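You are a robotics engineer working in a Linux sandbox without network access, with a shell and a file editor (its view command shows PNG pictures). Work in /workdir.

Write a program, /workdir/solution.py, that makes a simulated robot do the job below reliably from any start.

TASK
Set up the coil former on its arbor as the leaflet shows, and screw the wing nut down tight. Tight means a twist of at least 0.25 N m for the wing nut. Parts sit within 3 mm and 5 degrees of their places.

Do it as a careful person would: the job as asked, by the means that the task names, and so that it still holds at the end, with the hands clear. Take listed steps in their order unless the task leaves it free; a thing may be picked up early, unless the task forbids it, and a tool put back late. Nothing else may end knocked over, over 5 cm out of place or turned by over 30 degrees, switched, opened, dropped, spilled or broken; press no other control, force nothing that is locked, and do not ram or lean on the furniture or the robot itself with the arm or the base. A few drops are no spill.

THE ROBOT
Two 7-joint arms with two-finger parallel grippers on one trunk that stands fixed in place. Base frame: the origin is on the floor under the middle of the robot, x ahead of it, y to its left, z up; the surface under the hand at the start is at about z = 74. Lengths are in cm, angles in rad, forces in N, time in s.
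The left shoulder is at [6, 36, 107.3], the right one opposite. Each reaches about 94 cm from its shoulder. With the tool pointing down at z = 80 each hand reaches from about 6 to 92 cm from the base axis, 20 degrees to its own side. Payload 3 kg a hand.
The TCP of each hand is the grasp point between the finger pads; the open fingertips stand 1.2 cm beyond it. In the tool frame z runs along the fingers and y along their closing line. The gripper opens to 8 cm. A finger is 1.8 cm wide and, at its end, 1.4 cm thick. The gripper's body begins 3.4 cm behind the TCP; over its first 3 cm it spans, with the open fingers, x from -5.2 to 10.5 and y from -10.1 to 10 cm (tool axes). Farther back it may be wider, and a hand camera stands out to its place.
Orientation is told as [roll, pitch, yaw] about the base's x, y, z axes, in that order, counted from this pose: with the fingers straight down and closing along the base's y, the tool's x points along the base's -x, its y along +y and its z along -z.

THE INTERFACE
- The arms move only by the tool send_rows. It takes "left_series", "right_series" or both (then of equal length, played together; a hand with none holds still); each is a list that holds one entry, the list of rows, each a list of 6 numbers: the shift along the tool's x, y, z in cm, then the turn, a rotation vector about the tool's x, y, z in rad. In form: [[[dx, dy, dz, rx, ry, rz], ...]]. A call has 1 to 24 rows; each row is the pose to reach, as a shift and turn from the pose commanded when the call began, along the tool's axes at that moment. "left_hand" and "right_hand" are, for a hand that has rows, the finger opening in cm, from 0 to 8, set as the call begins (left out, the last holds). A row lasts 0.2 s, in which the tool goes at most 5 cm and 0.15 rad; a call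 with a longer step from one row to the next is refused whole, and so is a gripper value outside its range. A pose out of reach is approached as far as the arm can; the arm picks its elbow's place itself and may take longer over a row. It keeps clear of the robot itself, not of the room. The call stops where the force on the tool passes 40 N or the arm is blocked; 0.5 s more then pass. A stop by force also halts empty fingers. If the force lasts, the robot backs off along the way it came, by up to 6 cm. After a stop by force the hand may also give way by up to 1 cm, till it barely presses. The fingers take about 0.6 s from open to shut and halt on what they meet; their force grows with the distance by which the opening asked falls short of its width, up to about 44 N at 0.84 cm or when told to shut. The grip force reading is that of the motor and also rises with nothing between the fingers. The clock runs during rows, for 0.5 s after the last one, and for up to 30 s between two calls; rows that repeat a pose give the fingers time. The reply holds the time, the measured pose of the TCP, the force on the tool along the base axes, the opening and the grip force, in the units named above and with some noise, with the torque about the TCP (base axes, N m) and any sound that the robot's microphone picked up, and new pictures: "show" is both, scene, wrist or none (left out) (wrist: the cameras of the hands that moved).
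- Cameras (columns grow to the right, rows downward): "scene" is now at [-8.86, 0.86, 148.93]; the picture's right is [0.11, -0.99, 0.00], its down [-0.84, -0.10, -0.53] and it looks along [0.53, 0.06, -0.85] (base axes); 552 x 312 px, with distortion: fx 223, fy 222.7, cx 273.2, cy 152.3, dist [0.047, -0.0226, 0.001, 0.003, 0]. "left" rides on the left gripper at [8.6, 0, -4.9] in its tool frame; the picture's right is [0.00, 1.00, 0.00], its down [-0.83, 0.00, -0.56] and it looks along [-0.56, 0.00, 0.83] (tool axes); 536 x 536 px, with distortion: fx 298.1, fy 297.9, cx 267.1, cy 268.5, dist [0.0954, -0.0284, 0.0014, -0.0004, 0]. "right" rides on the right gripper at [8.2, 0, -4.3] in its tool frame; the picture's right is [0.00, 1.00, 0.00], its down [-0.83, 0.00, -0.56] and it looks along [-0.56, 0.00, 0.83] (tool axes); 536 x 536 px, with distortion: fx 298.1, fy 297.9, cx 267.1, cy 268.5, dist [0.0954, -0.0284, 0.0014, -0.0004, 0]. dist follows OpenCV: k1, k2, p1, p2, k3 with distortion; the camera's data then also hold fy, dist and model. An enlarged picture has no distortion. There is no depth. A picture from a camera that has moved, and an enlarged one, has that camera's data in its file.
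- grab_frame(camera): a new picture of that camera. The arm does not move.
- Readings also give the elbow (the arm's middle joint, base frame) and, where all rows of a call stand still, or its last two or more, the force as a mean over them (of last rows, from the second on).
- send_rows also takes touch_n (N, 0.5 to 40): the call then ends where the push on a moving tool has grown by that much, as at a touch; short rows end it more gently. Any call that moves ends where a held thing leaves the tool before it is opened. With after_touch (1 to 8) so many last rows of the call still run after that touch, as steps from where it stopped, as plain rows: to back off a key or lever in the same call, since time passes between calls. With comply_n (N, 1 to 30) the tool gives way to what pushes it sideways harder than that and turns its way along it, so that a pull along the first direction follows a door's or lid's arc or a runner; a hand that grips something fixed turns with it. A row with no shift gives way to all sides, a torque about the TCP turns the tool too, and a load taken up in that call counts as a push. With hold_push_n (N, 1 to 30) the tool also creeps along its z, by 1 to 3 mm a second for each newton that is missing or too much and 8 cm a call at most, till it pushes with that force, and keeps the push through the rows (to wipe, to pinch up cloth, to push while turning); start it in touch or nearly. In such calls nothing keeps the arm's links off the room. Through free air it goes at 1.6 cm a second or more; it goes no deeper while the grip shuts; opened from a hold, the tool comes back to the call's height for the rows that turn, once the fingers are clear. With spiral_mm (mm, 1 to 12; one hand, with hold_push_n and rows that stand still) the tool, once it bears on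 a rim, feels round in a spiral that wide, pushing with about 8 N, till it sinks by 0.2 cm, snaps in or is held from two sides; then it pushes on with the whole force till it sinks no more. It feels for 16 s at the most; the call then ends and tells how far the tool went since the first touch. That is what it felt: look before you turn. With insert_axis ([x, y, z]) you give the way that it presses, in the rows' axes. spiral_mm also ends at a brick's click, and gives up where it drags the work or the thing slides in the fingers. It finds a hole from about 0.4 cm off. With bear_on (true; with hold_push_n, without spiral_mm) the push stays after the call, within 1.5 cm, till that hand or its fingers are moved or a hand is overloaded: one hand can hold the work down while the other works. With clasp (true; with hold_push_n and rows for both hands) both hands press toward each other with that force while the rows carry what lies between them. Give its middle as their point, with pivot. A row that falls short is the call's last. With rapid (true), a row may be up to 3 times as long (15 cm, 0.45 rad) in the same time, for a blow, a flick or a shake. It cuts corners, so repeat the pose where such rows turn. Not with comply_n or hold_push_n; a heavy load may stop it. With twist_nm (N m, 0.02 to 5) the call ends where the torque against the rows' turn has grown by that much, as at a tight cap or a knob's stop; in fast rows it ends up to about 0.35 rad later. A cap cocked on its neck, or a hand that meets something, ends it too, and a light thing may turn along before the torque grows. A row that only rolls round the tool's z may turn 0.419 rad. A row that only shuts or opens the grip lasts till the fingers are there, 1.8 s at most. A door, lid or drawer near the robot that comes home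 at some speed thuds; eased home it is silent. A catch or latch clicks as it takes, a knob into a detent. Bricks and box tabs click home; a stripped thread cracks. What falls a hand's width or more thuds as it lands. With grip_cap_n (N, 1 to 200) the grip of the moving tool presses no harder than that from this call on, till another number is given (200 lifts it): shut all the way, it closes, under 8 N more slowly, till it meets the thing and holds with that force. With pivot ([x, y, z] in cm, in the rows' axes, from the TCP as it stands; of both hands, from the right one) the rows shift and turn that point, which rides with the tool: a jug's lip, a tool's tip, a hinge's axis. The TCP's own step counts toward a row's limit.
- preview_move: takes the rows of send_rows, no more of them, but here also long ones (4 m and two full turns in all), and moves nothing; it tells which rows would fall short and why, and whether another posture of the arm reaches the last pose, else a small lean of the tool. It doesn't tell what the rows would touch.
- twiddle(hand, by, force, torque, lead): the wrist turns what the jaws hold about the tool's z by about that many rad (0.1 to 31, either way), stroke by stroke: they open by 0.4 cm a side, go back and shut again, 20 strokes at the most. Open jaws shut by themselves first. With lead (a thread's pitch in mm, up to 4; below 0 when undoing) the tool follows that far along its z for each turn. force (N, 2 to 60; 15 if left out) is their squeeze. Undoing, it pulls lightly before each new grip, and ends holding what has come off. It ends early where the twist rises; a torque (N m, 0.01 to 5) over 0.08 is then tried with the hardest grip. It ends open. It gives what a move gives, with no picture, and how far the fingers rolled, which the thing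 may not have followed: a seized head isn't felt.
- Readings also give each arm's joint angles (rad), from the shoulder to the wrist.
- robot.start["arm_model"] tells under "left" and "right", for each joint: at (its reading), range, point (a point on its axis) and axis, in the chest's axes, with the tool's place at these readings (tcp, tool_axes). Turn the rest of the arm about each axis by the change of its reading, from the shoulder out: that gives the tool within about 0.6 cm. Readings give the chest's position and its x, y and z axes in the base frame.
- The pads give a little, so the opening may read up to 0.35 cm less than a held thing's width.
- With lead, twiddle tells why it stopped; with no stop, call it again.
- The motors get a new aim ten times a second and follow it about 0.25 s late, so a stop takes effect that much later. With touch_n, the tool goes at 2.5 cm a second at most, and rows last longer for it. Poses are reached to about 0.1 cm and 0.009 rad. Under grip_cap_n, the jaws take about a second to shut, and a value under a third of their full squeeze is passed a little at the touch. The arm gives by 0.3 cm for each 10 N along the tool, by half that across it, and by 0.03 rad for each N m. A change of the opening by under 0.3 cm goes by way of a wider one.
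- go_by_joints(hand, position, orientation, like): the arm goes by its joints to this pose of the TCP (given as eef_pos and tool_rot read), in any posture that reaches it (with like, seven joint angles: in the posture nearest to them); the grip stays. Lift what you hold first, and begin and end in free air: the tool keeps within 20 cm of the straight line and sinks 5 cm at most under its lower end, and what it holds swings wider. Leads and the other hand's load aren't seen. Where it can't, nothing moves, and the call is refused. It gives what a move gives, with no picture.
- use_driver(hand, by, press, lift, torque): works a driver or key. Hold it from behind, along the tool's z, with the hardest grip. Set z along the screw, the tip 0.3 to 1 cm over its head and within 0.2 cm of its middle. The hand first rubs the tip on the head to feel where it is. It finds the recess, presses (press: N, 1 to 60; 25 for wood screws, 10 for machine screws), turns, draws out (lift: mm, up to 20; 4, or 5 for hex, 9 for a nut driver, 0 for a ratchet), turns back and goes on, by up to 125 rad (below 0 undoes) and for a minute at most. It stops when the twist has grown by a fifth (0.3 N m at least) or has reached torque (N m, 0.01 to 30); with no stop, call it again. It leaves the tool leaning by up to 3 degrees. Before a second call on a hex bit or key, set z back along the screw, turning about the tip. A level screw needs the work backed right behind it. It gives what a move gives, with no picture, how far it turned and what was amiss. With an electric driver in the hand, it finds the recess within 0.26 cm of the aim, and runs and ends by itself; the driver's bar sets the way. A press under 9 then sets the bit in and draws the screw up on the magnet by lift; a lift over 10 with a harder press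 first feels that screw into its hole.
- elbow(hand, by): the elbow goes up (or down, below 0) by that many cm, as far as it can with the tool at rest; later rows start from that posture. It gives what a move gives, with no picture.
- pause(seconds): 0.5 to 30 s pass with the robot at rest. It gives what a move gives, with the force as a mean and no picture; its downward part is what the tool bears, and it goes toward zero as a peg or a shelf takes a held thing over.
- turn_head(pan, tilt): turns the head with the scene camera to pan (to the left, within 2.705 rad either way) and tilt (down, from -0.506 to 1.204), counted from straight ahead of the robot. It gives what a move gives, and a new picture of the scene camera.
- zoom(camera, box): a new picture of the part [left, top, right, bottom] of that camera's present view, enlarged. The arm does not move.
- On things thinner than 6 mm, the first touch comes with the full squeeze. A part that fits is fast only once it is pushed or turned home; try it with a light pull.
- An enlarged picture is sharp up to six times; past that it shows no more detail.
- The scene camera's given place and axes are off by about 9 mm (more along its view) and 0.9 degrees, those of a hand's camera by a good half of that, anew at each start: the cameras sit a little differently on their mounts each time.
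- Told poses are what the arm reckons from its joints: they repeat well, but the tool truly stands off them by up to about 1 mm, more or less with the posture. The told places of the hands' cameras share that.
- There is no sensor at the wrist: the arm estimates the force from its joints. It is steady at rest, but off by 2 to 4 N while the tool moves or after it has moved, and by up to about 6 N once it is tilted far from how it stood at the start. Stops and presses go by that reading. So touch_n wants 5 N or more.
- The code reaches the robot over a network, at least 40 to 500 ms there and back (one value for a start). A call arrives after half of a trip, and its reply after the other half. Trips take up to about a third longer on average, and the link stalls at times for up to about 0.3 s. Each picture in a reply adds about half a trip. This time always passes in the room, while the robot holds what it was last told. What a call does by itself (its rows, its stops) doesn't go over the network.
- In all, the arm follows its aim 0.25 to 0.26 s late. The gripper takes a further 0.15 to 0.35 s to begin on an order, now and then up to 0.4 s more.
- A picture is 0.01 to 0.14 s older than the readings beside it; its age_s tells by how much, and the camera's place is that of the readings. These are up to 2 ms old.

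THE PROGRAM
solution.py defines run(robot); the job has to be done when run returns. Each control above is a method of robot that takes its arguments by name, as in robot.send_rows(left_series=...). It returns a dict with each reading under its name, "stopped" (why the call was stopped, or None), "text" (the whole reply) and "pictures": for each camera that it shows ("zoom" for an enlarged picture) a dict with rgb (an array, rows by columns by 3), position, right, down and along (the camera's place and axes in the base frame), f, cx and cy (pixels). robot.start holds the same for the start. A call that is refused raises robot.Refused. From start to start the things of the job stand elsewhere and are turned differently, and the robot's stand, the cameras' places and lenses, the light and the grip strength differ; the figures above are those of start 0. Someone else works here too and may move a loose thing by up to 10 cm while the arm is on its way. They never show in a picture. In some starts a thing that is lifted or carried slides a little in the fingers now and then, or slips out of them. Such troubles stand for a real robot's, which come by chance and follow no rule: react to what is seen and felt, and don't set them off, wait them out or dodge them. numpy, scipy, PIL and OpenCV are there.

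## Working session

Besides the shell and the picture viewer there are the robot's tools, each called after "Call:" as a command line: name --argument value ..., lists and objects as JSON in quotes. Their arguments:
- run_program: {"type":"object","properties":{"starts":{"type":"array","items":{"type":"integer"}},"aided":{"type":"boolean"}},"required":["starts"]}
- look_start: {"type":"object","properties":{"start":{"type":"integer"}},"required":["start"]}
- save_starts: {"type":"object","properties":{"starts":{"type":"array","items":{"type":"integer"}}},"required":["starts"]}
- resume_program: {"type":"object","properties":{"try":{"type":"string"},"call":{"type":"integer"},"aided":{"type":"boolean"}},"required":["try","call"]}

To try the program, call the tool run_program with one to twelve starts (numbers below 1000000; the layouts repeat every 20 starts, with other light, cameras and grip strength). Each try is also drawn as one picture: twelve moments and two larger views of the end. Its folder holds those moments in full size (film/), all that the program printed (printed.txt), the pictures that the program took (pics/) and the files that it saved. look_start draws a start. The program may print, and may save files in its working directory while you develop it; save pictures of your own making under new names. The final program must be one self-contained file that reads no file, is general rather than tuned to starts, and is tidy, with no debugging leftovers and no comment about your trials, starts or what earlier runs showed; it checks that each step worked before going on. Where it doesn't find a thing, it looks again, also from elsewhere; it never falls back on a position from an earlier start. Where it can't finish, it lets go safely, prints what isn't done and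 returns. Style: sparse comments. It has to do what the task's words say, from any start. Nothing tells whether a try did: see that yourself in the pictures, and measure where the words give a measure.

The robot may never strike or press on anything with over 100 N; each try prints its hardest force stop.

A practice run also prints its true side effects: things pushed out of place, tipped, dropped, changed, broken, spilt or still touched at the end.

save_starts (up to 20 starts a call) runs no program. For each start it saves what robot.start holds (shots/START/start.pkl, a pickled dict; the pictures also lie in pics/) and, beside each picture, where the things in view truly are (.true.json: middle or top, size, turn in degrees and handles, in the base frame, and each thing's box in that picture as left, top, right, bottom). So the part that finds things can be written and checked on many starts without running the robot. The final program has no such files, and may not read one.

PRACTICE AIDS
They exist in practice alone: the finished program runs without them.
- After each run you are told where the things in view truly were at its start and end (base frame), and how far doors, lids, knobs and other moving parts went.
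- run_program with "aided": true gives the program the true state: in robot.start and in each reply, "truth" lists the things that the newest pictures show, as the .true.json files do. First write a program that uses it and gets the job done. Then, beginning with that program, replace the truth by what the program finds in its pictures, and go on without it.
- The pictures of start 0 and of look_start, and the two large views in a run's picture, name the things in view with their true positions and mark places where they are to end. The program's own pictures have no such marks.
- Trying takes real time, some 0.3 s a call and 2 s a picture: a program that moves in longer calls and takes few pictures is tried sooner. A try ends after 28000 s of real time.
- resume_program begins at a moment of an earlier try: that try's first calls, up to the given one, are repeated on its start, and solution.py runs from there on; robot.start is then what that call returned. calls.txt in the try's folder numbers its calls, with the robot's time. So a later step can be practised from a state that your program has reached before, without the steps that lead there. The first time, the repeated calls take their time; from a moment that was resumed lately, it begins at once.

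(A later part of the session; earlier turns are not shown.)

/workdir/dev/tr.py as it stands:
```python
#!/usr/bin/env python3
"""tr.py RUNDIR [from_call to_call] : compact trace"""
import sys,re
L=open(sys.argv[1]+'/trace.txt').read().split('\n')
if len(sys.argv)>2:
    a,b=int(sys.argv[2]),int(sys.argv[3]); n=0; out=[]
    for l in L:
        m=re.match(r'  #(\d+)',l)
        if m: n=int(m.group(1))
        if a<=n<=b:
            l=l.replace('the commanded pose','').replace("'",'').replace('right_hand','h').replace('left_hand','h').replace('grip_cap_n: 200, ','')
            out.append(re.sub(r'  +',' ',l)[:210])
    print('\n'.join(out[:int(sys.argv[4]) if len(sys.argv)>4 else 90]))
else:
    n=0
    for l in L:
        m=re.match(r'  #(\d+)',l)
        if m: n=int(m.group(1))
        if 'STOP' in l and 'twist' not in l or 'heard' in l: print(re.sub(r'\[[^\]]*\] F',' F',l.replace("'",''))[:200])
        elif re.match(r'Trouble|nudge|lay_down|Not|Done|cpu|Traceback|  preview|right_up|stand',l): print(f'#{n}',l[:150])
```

```bash
cd /workdir && python3 dev/tr.py runs/020_start9 186 330 150
```

```text
 #186 t297.0 r n12 {touch_n: 9} -> [ 8.2 -8.37 1.33] [0.002, 0.002, 0.935] F[-2.6, 1.2, 0.5] Mz 0.05 w3.41 g0.1 
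 f049_confirm_wing sup 0.78 [ 8.3 -8.26 0. ] yaw 2.510 tilt 0.00 moved [ 0. -0. 0.] err [ 0.12 -0.05 -0.01] yaw 0.9 tt 0
 #188 t298.9 r n4 {h: 0.0} -> [ 8.24 -8.35 1.32] [-0.005, -0.002, 0.936] F[-0.2, -0.4, 0.8] Mz -0.01 w1.9 g38.1 
start_nut
bring_over 
carry 
 #189 t304.2 r n23 -> [ 2.04 -2.1 13.62] [-0.005, -0.009, 2.803] F[-1.4, 0.6, 1.0] Mz -0.14 w1.9 g37.6 
 #190 t306.4 r n8 -> [-0.19 -0.12 13.51] [0.003, 0.002, -2.859] F[-3.2, 1.5, 1.6] Mz 0.08 w1.92 g38.5 
 f050_in_hand_wing sup 0.80 [-0.09 0.04 12.19] yaw -1.361 tilt 0.03 moved [-0.1 -0.01 0.01] err [ 0.17 -0.15 0.08] yaw 1.1 tt 2
 #192 t307.7 r n3 {touch_n: 15} -> [-0.1 -0.06 13.11] [-0.002, -0.025, -2.785] F[-1.8, 0.5, 2.1] Mz -0.12 w1.92 g38.1 
 #193 t308.7 r n2 -> [-0.07 -0.13 13.08] [-0.002, -0.025, -2.785] F[-1.1, 1.0, 2.1] Mz -0.09 w1.92 g37.7 
 #194 t310.8 r n10 {touch_n: 9} -> [-0.14 -0.11 12.2 ] [-0.002, -0.025, -2.785] F[-2.0, -0.4, 1.6] Mz 0.04 w1.92 g37.9 STOP stopped in row 8 (right hand): the force on the tool changed by as much as was asked; 
 #195 t314.4 r n15 {hold_push_n: 4, twist_nm: 0.3} -> [-0.14 -0.12 12.08] [-0.003, 0.024, -0.075] F[-1.2, 4.6, 3.4] Mz -0.08 w1.92 g38.2 
screw_down 
 #196 t317.0 r n4 {h: 6.5} -> [-0.13 -0.13 12.08] [-0.003, 0.026, -0.075] F[-1.9, 2.1, 2.9] Mz 0.01 w6.47 g0.1 
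 f051_on_stud_wing sup 0.87 [ 0. -0.14 10.81] yaw 1.424 tilt 0.00 moved [-0.14 -0. 0.01] err [ 0.02 -0.14 0.11] yaw 0.7 tt 0
 #198 t320.2 r n11 -> [-0.18 -0.14 12.08] [0.012, -0.019, 3.009] F[-1.2, 1.6, -0.2] Mz -0.11 w6.47 g0.1 
 #199 t321.2 r n2 -> [ 0.01 -0.28 12.15] [0.002, -0.003, 2.986] F[-2.9, 2.1, 0.6] Mz -0.13 w6.47 g0.1 
 #200 t322.1 r n2 -> [-0.17 -0.19 12.21] [0.002, -0.003, 2.995] F[-2.4, 1.2, 0.1] Mz -0.04 w6.47 g0.1 
 #201 t324.1 r n4 {h: 0.0} -> [-0.15 -0.19 12.22] [0.002, -0.003, 2.993] F[-2.9, -0.1, -0.4] Mz 0.0 w1.9 g37.9 
 #202 t327.3 r n13 {twist_nm: 0.3, hold_push_n: 4} -> [-0.12 -0.06 12.14] [0.003, 0.0, -0.143] F[3.0, 0.9, 0.7] Mz -0.07 w1.9 g37.7 
 #203 t329.9 r n4 {h: 6.5} -> [-0.12 -0.06 12.14] [0.002, 0.0, -0.145] F[-2.0, 0.7, -0.3] Mz -0.07 w6.55 g0.0 
 f052_on_stud_wing sup 0.90 [-0.01 -0.14 10.73] yaw 1.438 tilt 0.00 moved [-0.14 0.01 -0.08] err [ 0.02 -0.12 0.12] yaw 1.5 tt 0
 #205 t333.0 r n11 -> [-0.13 -0.19 11.98] [-0.005, -0.005, 3.024] F[-0.3, 0.7, -0.4] Mz -0.02 w6.55 g0.1 
 #206 t334.0 r n2 -> [-0.15 -0.19 12.18] [-0.005, -0.007, 3.0] F[-1.6, 2.2, 0.0] Mz 0.0 w6.55 g0.0 
 #207 t335.0 r n2 -> [-0.15 -0.2 12.18] [-0.005, -0.007, 3.009] F[-0.9, 1.3, 0.5] Mz 0.06 w6.55 g0.0 
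 #208 t337.1 r n4 {h: 0.0} -> [-0.14 -0.2 12.18] [-0.005, -0.007, 3.013] F[-2.0, -0.6, 0.5] Mz -0.12 w1.9 g38.4 
 #209 t340.3 r n13 {twist_nm: 0.3} -> [-0.12 -0.06 12.12] [0.005, 0.0, -0.151] F[4.3, 2.9, 0.5] Mz -0.06 w1.9 g38.2 
 #210 t342.9 r n4 {h: 6.5} -> [-0.12 -0.06 12.12] [0.005, 0.0, -0.157] F[-2.2, 1.8, 0.8] Mz 0.01 w6.53 g0.0 
 f053_on_stud_wing sup 0.63 [ 0.01 -0.13 10.63] yaw 1.671 tilt 0.01 moved [-0.13 -0.01 -0.1 ] err [ 0.04 -0.14 0.13] yaw 15.8 tt 0
 #212 t346.2 r n12 -> [-0.16 -0.18 12.19] [-0.007, -0.003, -3.023] F[-1.7, 0.3, 0.0] Mz -0.01 w6.53 g0.0 
 #213 t347.2 r n2 -> [-0.17 -0.21 12.17] [-0.003, -0.005, -3.044] F[-1.7, 1.1, 0.4] Mz 0.02 w6.53 g0.0 
 #214 t349.0 r n4 {h: 0.0} -> [-0.11 -0.2 12.17] [-0.003, -0.005, -3.046] F[-1.1, -0.3, 1.7] Mz -0.11 w1.9 g38.2 
 #215 t352.3 r n14 {twist_nm: 0.3} -> [-0.1 -0.04 12.08] [0.005, 0.002, -0.147] F[5.0, 1.9, 1.1] Mz -0.03 w1.9 g38.5 
 #216 t354.9 r n4 {h: 6.5} -> [-0.1 -0.04 12.08] [0.004, 0.004, -0.15] F[-2.0, 1.0, 1.5] Mz 0.05 w6.45 g0.0 
 f054_on_stud_wing sup 0.89 [ 0.01 -0.12 10.58] yaw 1.154 tilt 0.00 moved [-0.12 -0.01 -0.05] err [ 0.04 -0.15 0.07] yaw 0.2 tt 0
 #218 t358.0 r n10 -> [-0.19 -0.24 12.06] [0.002, -0.007, 2.735] F[-1.6, 1.1, 2.4] Mz -0.15 w6.45 g0.1 
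 #219 t359.0 r n2 -> [-0.08 -0.2 12.08] [0.002, -0.005, 2.722] F[-2.0, 1.6, 2.0] Mz -0.17 w6.45 g0.1 
 #220 t360.9 r n4 {h: 0.0} -> [-0.14 -0.2 12.09] [0.0, -0.005, 2.722] F[-0.7, 3.6, 0.6] Mz 0.01 w1.87 g38.1 
 #221 t363.9 r n12 {twist_nm: 0.3} -> [-0.13 -0.06 12.05] [0.002, 0.003, -0.143] F[1.6, 1.1, 0.9] Mz -0.12 w1.9 g37.3 
 #222 t365.7 r n4 {h: 6.5} -> [-0.1 -0.16 12.01] [0.002, 0.004, -0.145] F[-1.7, 0.3, 0.1] Mz 0.03 w6.5 g0.1 
 f055_on_stud_wing sup 0.89 [ 0. -0.16 10.52] yaw 1.451 tilt 0.00 moved [-0.16 -0. -0.06] err [ 0. -0.13 0.11] yaw 1.3 tt 0
 #224 t368.9 r n11 -> [-0.1 -0.16 12.04] [-0.005, -0.004, 3.028] F[-1.8, 1.1, -0.6] Mz -0.1 w6.5 g0.2 
 #225 t369.8 r n2 -> [-0.13 -0.26 12.01] [-0.005, -0.006, 3.021] F[-1.7, 1.6, 0.6] Mz -0.15 w6.5 g0.1 
 #226 t371.8 r n4 {h: 0.0} -> [-0.15 -0.25 12.01] [-0.005, -0.004, 3.021] F[-0.8, 3.5, -0.5] Mz -0.15 w1.9 g38.3 
 #227 t375.0 r n13 {twist_nm: 0.3} -> [-0.11 -0.02 11.95] [0.002, -0.004, -0.148] F[7.0, 2.5, 1.4] Mz 0.02 w1.87 g38.0 
 #228 t377.6 r n4 {h: 6.5} -> [-0.1 -0.03 11.95] [0.0, -0.002, -0.153] F[-1.1, 1.2, 2.0] Mz 0.0 w6.45 g0.0 
 f056_on_stud_wing sup 0.90 [ 0.02 -0.14 10.43] yaw 1.431 tilt 0.00 moved [-0.14 -0.02 -0.08] err [ 0.02 -0.15 0.13] yaw 1.1 tt 0
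 #230 t380.7 r n11 -> [-0.04 -0.29 11.87] [0.0, -0.002, 3.018] F[-2.2, -0.2, 0.0] Mz 0.05 w6.45 g0.1 
 #231 t381.7 r n2 -> [-0.17 -0.29 11.88] [0.0, -0.002, 3.004] F[-1.7, 0.4, -0.4] Mz -0.16 w6.45 g0.0 
 #232 t382.7 r n2 -> [-0.16 -0.19 11.9 ] [0.0, -0.002, 3.004] F[-1.9, 1.1, 0.7] Mz -0.21 w6.45 g0.1 
 #233 t384.6 r n4 {h: 0.0} -> [-0.13 -0.2 11.9 ] [0.002, -0.002, 3.002] F[-1.8, -0.7, 1.4] Mz -0.2 w1.9 g38.1 
 #234 t387.8 r n13 {twist_nm: 0.3} -> [-0.11 -0.05 11.81] [0.004, 0.007, -0.152] F[-0.2, 3.6, -0.4] Mz -0.09 w1.9 g38.2 
 #235 t389.8 r n4 {h: 6.5} -> [-0.13 -0.17 11.84] [0.004, 0.007, -0.145] F[-1.3, 2.7, 0.8] Mz -0.06 w6.53 g0.1 
 f057_on_stud_wing sup 0.90 [ 0.01 -0.15 10.39] yaw 1.401 tilt 0.00 moved [-0.15 -0.01 -0.05] err [ 0.01 -0.15 0.18] yaw -0.6 tt 0
 #237 t393.0 r n11 -> [-0.1 -0.16 11.87] [-0.002, -0.001, 2.977] F[-1.3, 2.8, 1.0] Mz -0.05 w6.53 g0.1 
 #238 t393.9 r n2 -> [-0.15 -0.21 11.86] [-0.002, -0.002, 2.97] F[0.1, 0.7, 2.3] Mz -0.08 w6.53 g0.0 
 #239 t395.9 r n4 {h: 0.0} -> [-0.13 -0.21 11.86] [-0.002, -0.002, 2.97] F[-0.8, 0.2, 2.1] Mz -0.01 w1.9 g38.4 
 #240 t399.1 r n13 {twist_nm: 0.3} -> [-0.11 -0.04 11.79] [0.002, 0.0, -0.15] F[2.4, 4.3, 1.6] Mz 0.01 w1.9 g38.0 
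 #241 t401.3 r n4 {h: 6.5} -> [-0.11 -0.04 11.79] [0.002, 0.002, -0.149] F[-2.4, 1.1, 0.2] Mz -0.06 w6.5 g0.0 
 f058_on_stud_wing sup 0.90 [-0. -0.15 10.3 ] yaw 1.449 tilt 0.01 moved [-0.15 0. -0.09] err [ 0. -0.13 0.09] yaw 1.1 tt 0
 #243 t404.5 r n11 -> [-0.22 -0.2 11.8 ] [0.002, -0.002, 3.037] F[-2.1, 1.6, 0.4] Mz -0.12 w6.5 g0.1 
 #244 t405.5 r n2 -> [-0.14 -0.29 11.78] [0.0, -0.002, 3.015] F[-1.9, 1.6, 0.3] Mz -0.09 w6.5 g0.0 
 #245 t406.6 r n2 -> [-0.12 -0.2 11.78] [0.0, -0.002, 3.015] F[-0.9, 1.4, 0.6] Mz -0.01 w6.5 g0.1 
 #246 t408.6 r n4 {h: 0.0} -> [-0.14 -0.2 11.78] [0.0, -0.002, 3.015] F[-0.7, 2.0, 0.5] Mz 0.01 w1.87 g37.9 
 #247 t411.7 r n13 {twist_nm: 0.3} -> [-0.14 -0.07 11.7 ] [0.001, 0.002, -0.152] F[2.5, 5.7, 1.0] Mz -0.05 w1.87 g38.0 
 #248 t414.1 r n4 {h: 6.5} -> [-0.14 -0.08 11.7 ] [0.0, 0.004, -0.152] F[-1.4, 1.8, -0.2] Mz -0.04 w6.55 g0.1 
 f059_on_stud_wing sup 0.89 [ 0.01 -0.15 10.21] yaw 1.436 tilt 0.00 moved [-0.15 -0.01 -0.09] err [ 0.01 -0.14 0.1 ] yaw 0.4 tt 0
 #250 t417.4 r n11 -> [-0.06 -0.15 11.66] [-0.003, -0.005, 3.012] F[-1.9, 0.3, 0.9] Mz -0.04 w6.55 g0.1 
 #251 t418.3 r n2 -> [-0.18 -0.27 11.68] [-0.003, -0.005, 3.011] F[-1.3, 0.3, 0.4] Mz -0.04 w6.55 g0.0 
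 #252 t420.5 r n4 {h: 0.0} -> [-0.16 -0.27 11.68] [-0.003, -0.005, 3.011] F[-3.1, -1.4, 2.7] Mz -0.2 w1.9 g37.8 
 #253 t423.6 r n13 {twist_nm: 0.3} -> [-0.11 -0.01 11.6 ] [0.002, -0.002, -0.155] F[5.6, 2.8, 1.2] Mz -0.05 w1.9 g38.4 
 #254 t426.2 r n4 {h: 6.5} -> [-0.1 0. 11.6] [0.002, 0.0, -0.154] F[-2.9, 1.4, 1.5] Mz -0.04 w6.45 g0.1 
 f060_on_stud_wing sup 0.88 [ 0.01 -0.16 10.15] yaw 1.395 tilt 0.00 moved [-0.16 -0.01 -0.06] err [ 0.01 -0.15 0.15] yaw 0.1 tt 0
 #256 t429.4 r n11 -> [-0.22 -0.31 11.63] [0.0, -0.003, 2.983] F[-1.5, 2.1, 0.6] Mz 0.04 w6.45 g0.1 
 #257 t430.4 r n2 -> [-0.09 -0.16 11.62] [0.0, -0.003, 2.964] F[-4.1, 0.7, 0.8] Mz -0.01 w6.45 g0.0 
 #258 t431.4 r n2 -> [-0.09 -0.17 11.62] [0.0, -0.003, 2.964] F[-3.7, 0.2, 0.6] Mz -0.01 w6.45 g0.0 
 #259 t433.3 r n4 {h: 0.0} -> [-0.14 -0.18 11.62] [0.0, -0.003, 2.965] F[-2.1, 2.8, 1.0] Mz 0.02 w1.9 g37.5 
 #260 t436.6 r n13 {twist_nm: 0.3} -> [-0.1 -0.09 11.56] [0.004, 0.003, -0.15] F[0.9, 2.7, 0.1] Mz -0.07 w1.9 g38.6 
 #261 t438.6 r n4 {h: 6.5} -> [-0.09 -0.22 11.51] [0.002, 0.005, -0.152] F[-2.3, 1.5, 1.7] Mz -0.18 w6.53 g0.1 
 f061_on_stud_wing sup 0.88 [-0.01 -0.15 10.07] yaw 1.454 tilt 0.00 moved [-0.15 0.01 -0.08] err [ 0.01 -0.12 0.06] yaw 0.4 tt 0
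 #263 t441.7 r n11 -> [-0.06 -0.22 11.5 ] [-0.004, -0.005, 3.035] F[-1.4, 1.3, 0.7] Mz -0.07 w6.53 g0.1 
 #264 t442.7 r n2 -> [-0.17 -0.23 11.5 ] [-0.003, -0.007, 3.028] F[-3.0, 1.7, -0.4] Mz -0.04 w6.53 g0.1 
 #265 t444.7 r n4 {h: 0.0} -> [-0.16 -0.23 11.5 ] [-0.002, -0.007, 3.028] F[-4.3, -0.2, 0.5] Mz -0.12 w1.9 g37.4 
 #266 t450.0 r n24 {twist_nm: 0.3} -> [-0.14 -0.03 11.43] [0.002, 0.003, -0.148] F[2.8, 2.2, -1.1] Mz -0.02 w1.87 g38.1 
 #267 t452.6 r n4 {h: 6.5} -> [-0.14 -0.03 11.43] [0.0, 0.004, -0.152] F[-1.0, 3.2, -1.2] Mz -0.02 w6.5 g0.1 
 f062_on_stud_wing sup 0.89 [-0.02 -0.14 9.99] yaw 1.432 tilt 0.00 moved [-0.14 0.02 -0.08] err [ 0.01 -0.11 0.08] yaw 1.2 tt 0
 #269 t455.9 r n11 -> [-0.15 -0.26 11.42] [0.002, -0.007, 3.019] F[-2.2, 0.9, -0.1] Mz -0.09 w6.5 g0.0 
 #270 t456.9 r n2 -> [-0.17 -0.26 11.43] [0.0, -0.007, 2.997] F[-2.0, 2.2, 0.7] Mz -0.05 w6.5 g0.0 
 #271 t459.0 r n4 {h: 0.0} -> [-0.15 -0.26 11.43] [0.0, -0.007, 2.997] F[0.0, 2.3, 1.8] Mz -0.04 w1.9 g38.1 
 #272 t462.7 r n24 {twist_nm: 0.3} -> [-0.11 -0.15 11.44] [0.0, -0.002, 1.415] F[-1.4, 0.9, 0.5] Mz 0.14 w1.95 g38.0 STOP stopped in row 14 (right hand): the torque grew by the amount asked; is now the measured
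 #273 t464.8 r n4 {h: 6.5} -> [-0.1 -0.15 11.44] [0.0, -0.002, 1.415] F[-1.7, 2.3, 0.7] Mz -0.13 w6.47 g0.2 
 f063_on_stud_wing sup 0.86 [ 0.12 -0.01 9.97] yaw 0.530 tilt 0.01 moved [-0.01 -0.12 -0.02] err [ 0.14 -0.26 0.06] yaw -0.5 tt 0
 #275 t466.5 r n3 -> [-0.14 -0.18 11.44] [0.0, 0.002, 2.107] F[-4.7, 2.4, -0.6] Mz -0.07 w6.47 g0.1 
 #276 t467.5 r n2 -> [-0.04 -0.06 11.42] [0.0, 0.001, 2.1] F[-3.1, 1.6, -0.9] Mz -0.04 w6.47 g0.0 
 #277 t468.4 r n2 -> [-0.05 -0.16 11.43] [0.0, 0.001, 2.1] F[-1.8, 1.3, 0.1] Mz -0.18 w6.47 g0.1 
 #278 t470.4 r n4 {h: 0.0} -> [-0.08 -0.09 11.44] [-0.002, 0.001, 2.1] F[2.3, 3.1, 1.0] Mz -0.14 w1.9 g38.3 
tighten 
 #279 t471.6 r n3 -> [-0.08 -0.08 11.44] [-0.002, 0.0, 2.093] F[0.2, 5.4, 0.8] Mz 0.09 w1.9 g38.2 
 #280 t472.7 r n3 -> [-0.05 -0.07 11.44] [-0.003, 0.0, 2.067] F[0.4, 3.8, 0.5] Mz 0.07 w1.9 g37.8 
 #281 t473.9 r n3 -> [-0.04 -0.07 11.44] [-0.004, 0.0, 2.051] F[-0.7, 4.1, 1.1] Mz 0.08 w1.9 g38.6 
 #282 t475.1 r n3 -> [-0.05 -0.08 11.44] [-0.004, 0.0, 2.03] F[0.6, 5.5, 1.6] Mz -0.01 w1.9 g37.6 
 #283 t476.3 r n3 -> [-0.05 -0.08 11.44] [-0.003, 0.0, 2.011] F[-0.6, 2.1, 1.0] Mz -0.03 w1.9 g37.6 
 #284 t477.4 r n3 -> [-0.05 -0.08 11.44] [-0.002, 0.0, 1.986] F[-2.8, 0.9, 1.1] Mz 0.07 w1.9 g37.4 
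 #285 t478.6 r n3 -> [-0.05 -0.08 11.44] [-0.002, 0.0, 1.967] F[-2.2, 2.4, 1.1] Mz 0.0 w1.9 g37.8 
 #286 t479.8 r n3 -> [-0.04 -0.08 11.44] [-0.002, 0.0, 1.946] F[-1.6, 1.9, 1.7] Mz -0.03 w1.9 g38.0 
 #287 t480.9 r n3 -> [-0.05 -0.08 11.44] [-0.002, 0.0, 1.927] F[-2.1, 1.1, 0.4] Mz 0.1 w1.9 g38.3 
 #288 t482.1 r n3 -> [-0.05 -0.08 11.44] [-0.001, 0.0, 1.904] F[0.2, 3.2, 0.7] Mz -0.14 w1.87 g38.1 
 #289 t483.3 r n3 -> [-0.05 -0.09 11.44] [-0.002, 0.0, 1.887] F[-2.6, -0.2, 0.6] Mz 0.18 w1.9 g38.3 
 #290 t484.4 r n3 -> [-0.05 -0.09 11.44] [-0.002, 0.0, 1.864] F[-3.0, 0.2, -0.6] Mz 0.07 w1.9 g38.6 
 #291 t485.6 r n3 -> [-0.04 -0.09 11.44] [-0.002, 0.0, 1.843] F[-3.0, 0.4, -0.5] Mz 0.05 w1.9 g38.2 
 #292 t486.8 r n3 -> [-0.04 -0.09 11.44] [0.0, 0.0, 1.826] F[-1.2, 0.8, -0.8] Mz -0.1 w1.9 g38.1 
 #293 t487.9 r n3 -> [-0.05 -0.09 11.43] [0.0, 0.0, 1.806] F[-2.0, 0.3, 0.1] Mz 0.01 w1.9 g37.7 
 #294 t489.1 r n3 -> [-0.05 -0.09 11.43] [0.0, 0.0, 1.787] F[-1.9, 0.3, 1.3] Mz 0.06 w1.9 g38.0 
 #295 t490.3 r n3 -> [-0.05 -0.1 11.43] [-0.002, 0.0, 1.768] F[-0.3, 4.3, -0.4] Mz 0.02 w1.9 g38.0 
 #296 t491.4 r n3 -> [-0.05 -0.1 11.43] [-0.002, 0.0, 1.749] F[-0.9, 1.3, -0.1] Mz 0.03 w1.9 g38.0 
 #297 t492.7 r n3 -> [-0.05 -0.1 11.43] [-0.002, 0.0, 1.73] F[-0.7, 1.3, 0.1] Mz 0.1 w1.9 g37.8 
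 #298 t493.9 r n3 -> [-0.05 -0.1 11.43] [0.0, 0.0, 1.705] F[-3.1, -0.4, 2.2] Mz 0.14 w1.85 g38.4 
 #299 t495.0 r n3 -> [-0.05 -0.1 11.43] [0.0, 0.0, 1.688] F[-2.2, 2.7, -0.4] Mz 0.0 w1.9 g38.0 
 #300 t496.2 r n3 -> [-0.05 -0.1 11.43] [0.0, 0.0, 1.665] F[-2.2, 2.8, -0.1] Mz -0.01 w1.9 g37.7 
 #301 t497.4 r n3 -> [-0.05 -0.1 11.43] [0.0, 0.0, 1.646] F[-3.2, 1.4, -1.6] Mz 0.01 w1.9 g38.0 
 #302 t498.6 r n3 -> [-0.05 -0.11 11.43] [0.0, 0.002, 1.627] F[-0.8, 1.8, 0.0] Mz 0.06 w1.9 g38.0 
 #303 t499.7 r n3 -> [-0.06 -0.11 11.43] [-0.002, 0.002, 1.608] F[-0.7, -0.2, -0.9] Mz 0.1 w1.9 g37.9 
 #304 t500.9 r n3 -> [-0.04 -0.11 11.43] [-0.002, 0.0, 1.588] F[-1.7, 0.3, 0.7] Mz 0.13 w1.9 g38.3 
 #305 t502.1 r n3 -> [-0.05 -0.11 11.43] [-0.002, 0.0, 1.571] F[-2.0, 1.2, 0.4] Mz 0.16 w1.9 g38.3 
 #306 t503.2 r n3 -> [-0.06 -0.11 11.43] [-0.002, 0.0, 1.552] F[-1.8, 0.9, -0.2] Mz 0.14 w1.9 g38.1 
 #307 t504.4 r n3 -> [-0.05 -0.11 11.43] [-0.002, 0.0, 1.525] F[-2.1, 2.1, 0.0] Mz 0.11 w1.9 g37.7 
 #308 t505.6 r n3 -> [-0.05 -0.11 11.43] [-0.001, 0.0, 1.508] F[-1.6, 0.1, 0.1] Mz 0.1 w1.9 g37.8 
 #309 t506.7 r n13 {twist_nm: 0.3} -> [-0.13 -0.11 11.43] [-0.002, 0.0, 1.43] F[-2.3, 1.2, 1.3] Mz 0.35 w1.92 g37.8 STOP stopped in row 3 (right hand): the torque grew by the amount asked; is now the measured o
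 #310 t508.7 r n4 {h: 6.5} -> [-0.09 -0.09 11.42] [0.0, 0.0, 1.406] F[-1.1, 1.4, 0.6] Mz 0.13 w6.47 g0.1 
 f064_on_stud_wing sup 0.86 [ 0.1 -0.03 9.97] yaw 0.530 tilt 0.01 moved [-0.03 -0.1 0. ] err [ 0.12 -0.24 0.06] yaw -0.5 tt 0
 #312 t510.3 r n3 -> [-0.11 -0.12 11.42] [-0.002, 0.003, 2.105] F[-2.3, 1.3, 1.9] Mz 0.02 w6.47 g0.1 
 #313 t511.3 r n2 -> [-0.03 -0.14 11.42] [-0.002, 0.003, 2.105] F[-2.8, 1.9, 1.8] Mz 0.03 w6.47 g0.1 
 #314 t513.4 r n4 {h: 0.0} -> [-0.07 -0.08 11.44] [-0.002, 0.003, 2.105] F[-1.9, 3.1, 0.5] Mz 0.02 w1.87 g38.1 
tighten 
 #315 t514.6 r n3 -> [-0.06 -0.08 11.44] [-0.002, 0.004, 2.084] F[-1.4, 2.1, 1.2] Mz -0.07 w1.9 g38.0 
 #316 t515.8 r n3 -> [-0.06 -0.08 11.43] [-0.001, 0.004, 2.065] F[-2.2, 1.8, 1.4] Mz 0.17 w1.9 g37.7 
 #317 t516.9 r n3 -> [-0.06 -0.08 11.43] [-0.002, 0.003, 2.047] F[-1.9, 2.3, 0.2] Mz 0.04 w1.9 g38.1 
 #318 t518.1 r n3 -> [-0.05 -0.08 11.43] [-0.002, 0.003, 2.026] F[-3.5, 2.2, -0.3] Mz -0.02 w1.9 g38.0 
 #319 t519.3 r n3 -> [-0.06 -0.09 11.43] [-0.001, 0.004, 2.007] F[-3.6, 0.9, 0.1] Mz 0.01 w1.9 g38.1 
 #320 t520.4 r n3 -> [-0.06 -0.09 11.43] [-0.002, 0.003, 1.99] F[-3.2, 1.1, 1.4] Mz 0.13 w1.9 g38.3 
 #321 t521.6 r n3 -> [-0.07 -0.09 11.43] [-0.002, 0.003, 1.967] F[-2.0, 1.8, 1.0] Mz 0.13 w1.9 g38.5 
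 #322 t522.8 r n3 -> [-0.07 -0.1 11.43] [-0.002, 0.003, 1.949] F[-3.2, 1.6, 0.7] Mz 0.04 w1.9 g38.4 
 #323 t523.9 r n3 -> [-0.08 -0.1 11.43] [-0.002, 0.003, 1.929] F[-2.7, 0.5, 0.1] Mz 0.05 w1.9 g37.8 
 #324 t525.1 r n3 -> [-0.08 -0.1 11.43] [-0.002, 0.004, 1.908] F[0.6, 3.1, 0.5] Mz 0.02 w1.87 g37.8 
 #325 t526.3 r n3 -> [-0.07 -0.1 11.43] [-0.002, 0.003, 1.89] F[-2.1, 0.6, 1.0] Mz -0.04 w1.9 g38.3 
 #326 t527.4 r n3 -> [-0.07 -0.1 11.43] [-0.002, 0.004, 1.868] F[-4.2, 1.6, 1.2] Mz 0.03 w1.9 g38.0 
 #327 t528.6 r n3 -> [-0.06 -0.1 11.43] [-0.001, 0.006, 1.848] F[-3.7, 1.6, 2.2] Mz 0.12 w1.9 g38.4 
 #328 t529.8 r n3 -> [-0.07 -0.1 11.43] [-0.002, 0.005, 1.827] F[-2.3, 2.3, 1.4] Mz -0.09 w1.9 g37.7 
 #329 t530.9 r n3 -> [-0.07 -0.11 11.43] [-0.002, 0.003, 1.808] F[-2.4, 2.1, 1.2] Mz 0.07 w1.9 g38.0 
```

```bash
cd /workdir && ls -l --time-style=full-iso runs/020_start9 | grep ' f[0-9]' | awk '{print substr($7,1,8), $9}' | sed -n '1p;10p;20p;30p;40p;49p;50p;51p;56p;62p;63p;64p;65p;66p'; python3 dev/tr.py runs/020_start0 60 135 100
```

```text
21:18:54 f001_find_arbor_arbor.png
21:19:56 f010_spot_cheek.png
21:20:52 f020_in_hand_cheek.png
21:22:23 f030_confirm_small.png
21:24:16 f040_in_hand_collar.png
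21:25:59 f049_confirm_wing.png
21:26:14 f050_in_hand_wing.png
21:26:32 f051_on_stud_wing.png
21:27:56 f056_on_stud_wing.png
21:30:17 f062_on_stud_wing.png
21:30:46 f063_on_stud_wing.png
21:33:25 f064_on_stud_wing.png
21:35:55 f065_on_stud_wing.png
21:38:41 f066_on_stud_wing.png
 #60 t96.9 r n4 {h: 4.9} -> [11.94 -5.85 1.75] [0.004, -0.216, -3.138] F[-1.1, -0.2, -0.4] Mz -0.16 w4.9 g0.1 
 #61 t99.2 r n8 -> [11.91 -5.82 15.53] [0.004, -0.216, -3.138] F[-1.2, 0.6, -0.7] Mz 0.09 w4.9 g0.1 
pick cheek 
 #63 t103.2 r n11 {h: 6.800000000000001} -> [-17.53 -8.25 15.62] [-0.002, -0.002, 1.874] F[0.2, 0.1, 0.9] Mz -0.11 w6.79 g0.1 
 #64 t104.7 r n4 -> [-17.57 -8.29 9.43] [0.0, -0.002, 1.874] F[-0.4, -0.6, -1.1] Mz -0.13 w6.79 g0.0 
 f020_confirm_cheek sup 0.62 [-17.63 -8.4 1.7 ] yaw -2.838 tilt 0.00 moved [ 0.06 -0. 0. ] err [-0.13 0.14 -0.01] yaw 0.4 tt 0
 #66 t106.4 r n3 -> [-17.61 -8.31 7.49] [0.0, -0.002, 1.874] F[-0.9, 0.4, -0.1] Mz -0.11 w6.79 g0.1 
 #67 t109.5 r n12 {touch_n: 9} -> [-17.66 -8.27 2.5 ] [0.004, 0.007, 1.876] F[0.3, 0.2, 0.8] Mz -0.12 w6.79 g0.1 
 f021_confirm_cheek sup 0.60 [-17.62 -8.4 1.7 ] yaw -2.837 tilt 0.00 moved [-0. 0.01 0. ] err [-0.14 0.13 -0.01] yaw 0.5 tt 0
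 #69 t112.2 r n4 {h: 0.0} -> [-17.65 -8.27 2.5 ] [0.004, 0.007, 1.876] F[0.1, -0.2, 0.4] Mz -0.1 w5.33 g44.7 
slip_on
bring_over 
carry 
 #70 t115.5 r n13 -> [-0.08 0.13 13.02] [0.0, -0.003, 1.571] F[0.0, 0.3, 0.3] Mz -0.05 w5.33 g43.7 
 f022_in_hand_cheek sup 0.82 [ 0.1 0.01 12.26] yaw -3.141 tilt 0.01 moved [-0.14 0.01 0.02] err [-0.12 0.01 0.05] yaw 0.0 tt 1
 #72 t117.2 r n3 {touch_n: 15} -> [-0.09 0.15 12.37] [-0.002, 0.005, 1.571] F[-1.3, -0.6, -0.2] Mz -0.08 w5.33 g44.5 
 #73 t118.3 r n2 -> [-0.19 0.13 12.36] [-0.002, 0.005, 1.571] F[0.2, 1.0, -1.4] Mz -0.09 w5.33 g44.0 
 #74 t122.2 r n16 {touch_n: 18} -> [-0.18 0.1 8.01] [-0.002, 0.005, 1.571] F[-0.7, -0.8, -0.6] Mz -0.11 w5.33 g44.2 
 #75 t123.8 r n4 {h: 6.53} -> [-0.23 0.09 7.99] [-0.002, 0.005, 1.571] F[-1.6, 0.5, 0.3] Mz -0.09 w6.53 g0.0 
 #76 t125.5 r n5 -> [-0.25 0.14 15.63] [-0.002, 0.005, 1.569] F[0.6, 1.6, -0.3] Mz -0.06 w6.53 g0.1 
check_step
 #77 t126.6 r n2 {h: 8.0} -> [-0.07 0.18 15.53] [-0.002, 0.005, 1.571] F[-0.3, 2.2, -0.9] Mz -0.07 w8.0 g0.1 
 f023_on_stud_cheek sup 0.78 [ 0.1 -0.01 4.48] yaw 0.000 tilt 0.02 moved [ 0.1 -0.01 0.28] err [-0.14 -0.08 0.28] yaw 0.0 tt 0
pick cheek 
 #80 t130.2 r n7 {h: 6.800000000000001} -> [-20.23 -0. 15.59] [0.007, -0.004, 1.911] F[-1.0, 0.2, 0.2] Mz -0.13 w6.8 g0.0 
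 #81 t131.7 r n4 -> [-20.33 0.29 9.54] [0.0, -0.002, 1.911] F[-0.4, 0.9, -1.5] Mz -0.07 w6.8 g0.1 
 f024_confirm_cheek sup 0.65 [-20.23 -0.01 1.7 ] yaw -2.802 tilt 0.00 moved [0.02 0.03 0. ] err [-0.14 0.04 -0.01] yaw 0.4 tt 0
 #83 t133.4 r n3 -> [-20.21 0.1 7.47] [0.0, -0.002, 1.911] F[-0.8, -0.1, 0.3] Mz -0.07 w6.8 g0.1 
 #84 t136.5 r n12 {touch_n: 9} -> [-20.27 0.09 2.49] [0.0, -0.002, 1.911] F[-0.8, 1.0, -0.3] Mz -0.04 w6.8 g0.0 
 f025_confirm_cheek sup 0.54 [-20.22 0.01 1.7 ] yaw -2.803 tilt 0.00 moved [-0.01 -0.01 0. ] err [-0.13 0.04 -0.01] yaw 0.4 tt 0
 #86 t138.7 r n4 {h: 0.0} -> [-20.27 0.1 2.5 ] [0.0, -0.002, 1.911] F[-0.6, 0.8, -0.7] Mz -0.04 w5.33 g44.1 
slip_on
bring_over 
carry 
 #87 t142.0 r n13 -> [-0.14 0.01 13.07] [-0.007, 0.005, 1.566] F[-1.9, 0.0, -0.5] Mz -0.08 w5.33 g44.6 
 f026_in_hand_cheek sup 0.82 [ 0. -0.08 12.38] yaw 3.136 tilt 0.01 moved [-0.12 0.01 0.09] err [-0.12 0.01 0.07] yaw -0.3 tt 1
 #89 t143.7 r n3 {touch_n: 15} -> [-0.04 0.1 12.43] [0.001, -0.003, 1.574] F[-0.4, 0.4, 0.4] Mz 0.01 w5.33 g44.2 
 #90 t144.7 r n2 -> [-0.14 0.1 12.42] [0.003, -0.003, 1.574] F[0.4, 1.2, 0.4] Mz 0.02 w5.33 g43.6 
 #91 t148.8 r n17 {touch_n: 18} -> [-0.19 0.12 7.88] [0.001, -0.003, 1.574] F[-0.5, -0.1, 0.4] Mz 0.01 w5.3 g42.4 
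 #92 t150.7 r n4 {h: 6.5} -> [-0.19 0.12 7.87] [0.001, -0.003, 1.574] F[-0.8, 0.2, 1.2] Mz -0.01 w6.5 g0.1 
 #93 t152.4 r n5 -> [-0.2 0.09 15.55] [0.001, -0.003, 1.574] F[-1.0, 0.5, 0.1] Mz -0.03 w6.5 g0.0 
check_step
 #94 t153.5 r n2 {h: 8.0} -> [-0.06 0.1 15.52] [0.001, -0.003, 1.574] F[-1.3, 0.9, -0.6] Mz -0.04 w8.0 g0.1 
 f027_on_stud_cheek sup 0.71 [-0.01 0. 4.79] yaw 0.002 tilt 0.01 moved [-0.01 0. 0.59] err [-0.13 0.02 0.08] yaw 0.1 tt 0
pick cheek 
 #97 t157.1 r n7 {h: 6.800000000000001} -> [-15. -16.7 15.47] [0.0, 0.005, 1.836] F[0.9, 0.9, -1.1] Mz -0.15 w6.8 g0.1 
 #98 t158.6 r n4 -> [-14.93 -16.62 9.46] [0.002, -0.004, 1.845] F[-0.6, 0.5, 0.2] Mz -0.01 w6.8 g0.1 
 f028_confirm_cheek sup 0.66 [-14.93 -16.76 1.7 ] yaw -2.873 tilt 0.00 moved [ 0. -0.02 0. ] err [-0.1 0.04 -0.01] yaw 0.4 tt 0
 #100 t160.2 r n3 -> [-14.92 -16.69 7.48] [0.002, -0.004, 1.845] F[-1.9, 0.0, -0.1] Mz -0.05 w6.8 g0.0 
 #101 t163.3 r n12 {touch_n: 9} -> [-14.89 -16.63 2.47] [-0.004, 0.005, 1.84] F[-0.9, -0.5, -0.2] Mz 0.04 w6.8 g0.1 
 f029_confirm_cheek sup 0.60 [-15.02 -16.81 1.7 ] yaw -2.872 tilt 0.00 moved [0.09 0.02 0. ] err [-0.15 0.12 -0.01] yaw 0.5 tt 0
 #103 t165.6 r n4 {h: 0.0} -> [-14.88 -16.62 2.47] [-0.002, 0.005, 1.838] F[-1.3, -0.4, -0.1] Mz 0.03 w5.33 g43.8 
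slip_on
bring_over 
carry 
 #104 t168.1 r n14 -> [ -9.27 -10.42 13.06] [-0.009, 0.007, 1.736] F[1.2, -0.4, -1.8] Mz -0.13 w0.0 g30.8 STOP stopped in row 9 (right hand): the held thing left the tool; is now the measured one 
Trouble: the right hand did not get to its place (stopped in row 9 (right hand): the held thing left the tool; is now the measured one)
get_bearings
 #105 t169.5 r n4 {h: 0.0} -> [ -9.45 -10.65 13.05] [-0.009, 0.005, 1.74] F[0.6, 0.7, -1.2] Mz -0.06 w0.0 g30.8 
 #106 t170.8 r n3 -> [ -9.43 -10.63 15.52] [-0.009, 0.005, 1.738] F[-0.7, 0.4, -0.7] Mz -0.04 w0.0 g30.6 
check_step
 #107 t172.5 r n5 {h: 8.0} -> [-0.05 0.09 15.54] [0.0, 0.002, 1.571] F[-1.1, 0.0, -0.2] Mz -0.14 w8.0 g0.0 
 f030_on_stud_cheek sup 0.76 [-0.01 0.02 4.77] yaw 0.002 tilt 0.00 moved [-0.01 0.02 0.57] err [-0.12 0.02 0.06] yaw 0.1 tt 0
take_stock
 #109 t176.4 r n14 -> [ 0.14 -3.31 32.14] [0.007, 0.501, 0.004] F[-0.3, 0.6, -1.4] Mz -0.18 w8.0 g0.1 
 f031_spot_cheek sup 0.56 [-10.28 -11.55 1.7 ] yaw -2.952 tilt 0.00 moved [-0.4 -0.09 1.7 ] err [-0.08 -0.11 0.49] yaw -0.1 tt 13
 f032_spot_cheek sup 0.26 [-20.81 -2.65 1.7 ] yaw 1.878 tilt 0.00 moved [-0.42 0.13 1.7 ] err [ 8.81 10.42 0.49] yaw -83.4 tt 13
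 f033_spot_cheek sup 0.25 [-18.87 -5.78 -0. ] yaw 1.874 tilt 0.00 moved [ 0.01 -0.82 -0. ] err [ 5.68 8.48 -1.21] yaw -83.6 tt 13
 f034_spot_large sup 0.80 [ 22.46 -18.77 0. ] yaw -1.696 tilt 0.00 moved [-0.03 0.02 0. ] err [-0.1 -0.05 -0.06] yaw -0.1 tt 0
 f035_spot_small sup 0.80 [ 0.22 -17.67 0. ] yaw 2.534 tilt 0.00 moved [0.11 0.07 0. ] err [-0.1 -0.02 -0.06] yaw 0.2 tt 0
 f036_spot_collar sup 0.66 [11.96 -5.9 0. ] yaw 1.571 tilt 0.00 moved [0.1 0.08 0. ] err [-0.13 -0.05 -0.06] yaw -81.0 tt 0
 f037_spot_wing sup 0.75 [21.94 -4.72 0. ] yaw 2.562 tilt 0.00 moved [ 0.02 -0. 0. ] err [-0.15 -0.02 -0.06] yaw -0.2 tt 0
 #118 t185.7 r n5 -> [14.15 -6.37 32.26] [-0.002, 0.501, -0.007] F[0.2, 1.6, -1.5] Mz -0.04 w8.0 g0.1 
 f038_spot_cheek sup 0.20 [-16.08 -15.33 1.7 ] yaw 1.777 tilt 0.00 moved [-0.02 -1.09 1.7 ] err [-3.87 5.69 0.49] yaw -89.2 tt 13
 #121 t190.2 r n8 -> [-13.92 -6.35 32.06] [-0.006, 0.503, 0.0] F[-2.1, 0.5, -0.6] Mz -0.02 w8.0 g0.1 
 f039_spot_cheek sup 0.27 [-21.35 -2.51 1.7 ] yaw 1.875 tilt 0.00 moved [-0.38 -0.17 1.7 ] err [ 8.95 10.97 0.49] yaw -83.6 tt 13
 f040_spot_cheek sup 0.27 [-17.3 -15.43 1.7 ] yaw 1.879 tilt 0.00 moved [ 0.27 -0.09 1.7 ] err [-3.97 6.9 0.49] yaw -83.3 tt 13
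 f041_spot_cheek sup 0.25 [-14.39 -12.25 0. ] yaw -3.028 tilt 0.00 moved [-0.07 0.04 0. ] err [-0.79 4. -1.21] yaw -4.5 tt 13
 f042_spot_cheek sup 0.25 [-18.42 -6.07 1.7 ] yaw 1.876 tilt 0.00 moved [-0.77 -0.67 1.7 ] err [5.39 8.03 0.49] yaw -83.5 tt 13
 #127 t195.8 r n6 -> [ 0.06 -14.27 32.09] [0.001, 0.499, 0.002] F[-0.5, 0.0, -0.7] Mz -0.14 w8.0 g0.1 
 f043_spot_cheek sup 0.28 [-14.34 -12.18 1.7 ] yaw -3.031 tilt 0.00 moved [-0.95 0.23 1.7 ] err [-0.71 3.95 0.49] yaw -4.7 tt 13
 f044_spot_cheek sup 0.23 [-25.83 9.58 -0. ] yaw 2.435 tilt 0.00 moved [ 0.21 0.05 -0. ] err [21.04 15.45 -1.21] yaw -51.5 tt 13
pick cheek 
 #132 t203.8 r n16 {h: 6.800000000000001} -> [-10.4 -11.32 15.63] [-0.005, 0.0, 1.761] F[-0.9, -0.1, -0.7] Mz -0.08 w6.8 g0.1 
 #133 t205.4 r n4 -> [-10.33 -11.59 9.5 ] [0.003, 0.0, 1.759] F[0.0, -0.2, 0.8] Mz -0.09 w6.8 g0.1 
 f045_confirm_cheek sup 0.39 [-10.04 -11.55 1.7 ] yaw -2.954 tilt 0.00 moved [-0.23 0.04 0. ] err [-0.08 -0.35 0.49] yaw -0.2 tt 13
Trouble: the cheek is not where it was
get_bearings
 #135 t207.5 r n5 -> [-10.26 -11.56 15.55] [0.003, 0.0, 1.761] F[0.2, 0.4, -0.2] Mz -0.12 w6.8 g0.0 
check_step
```

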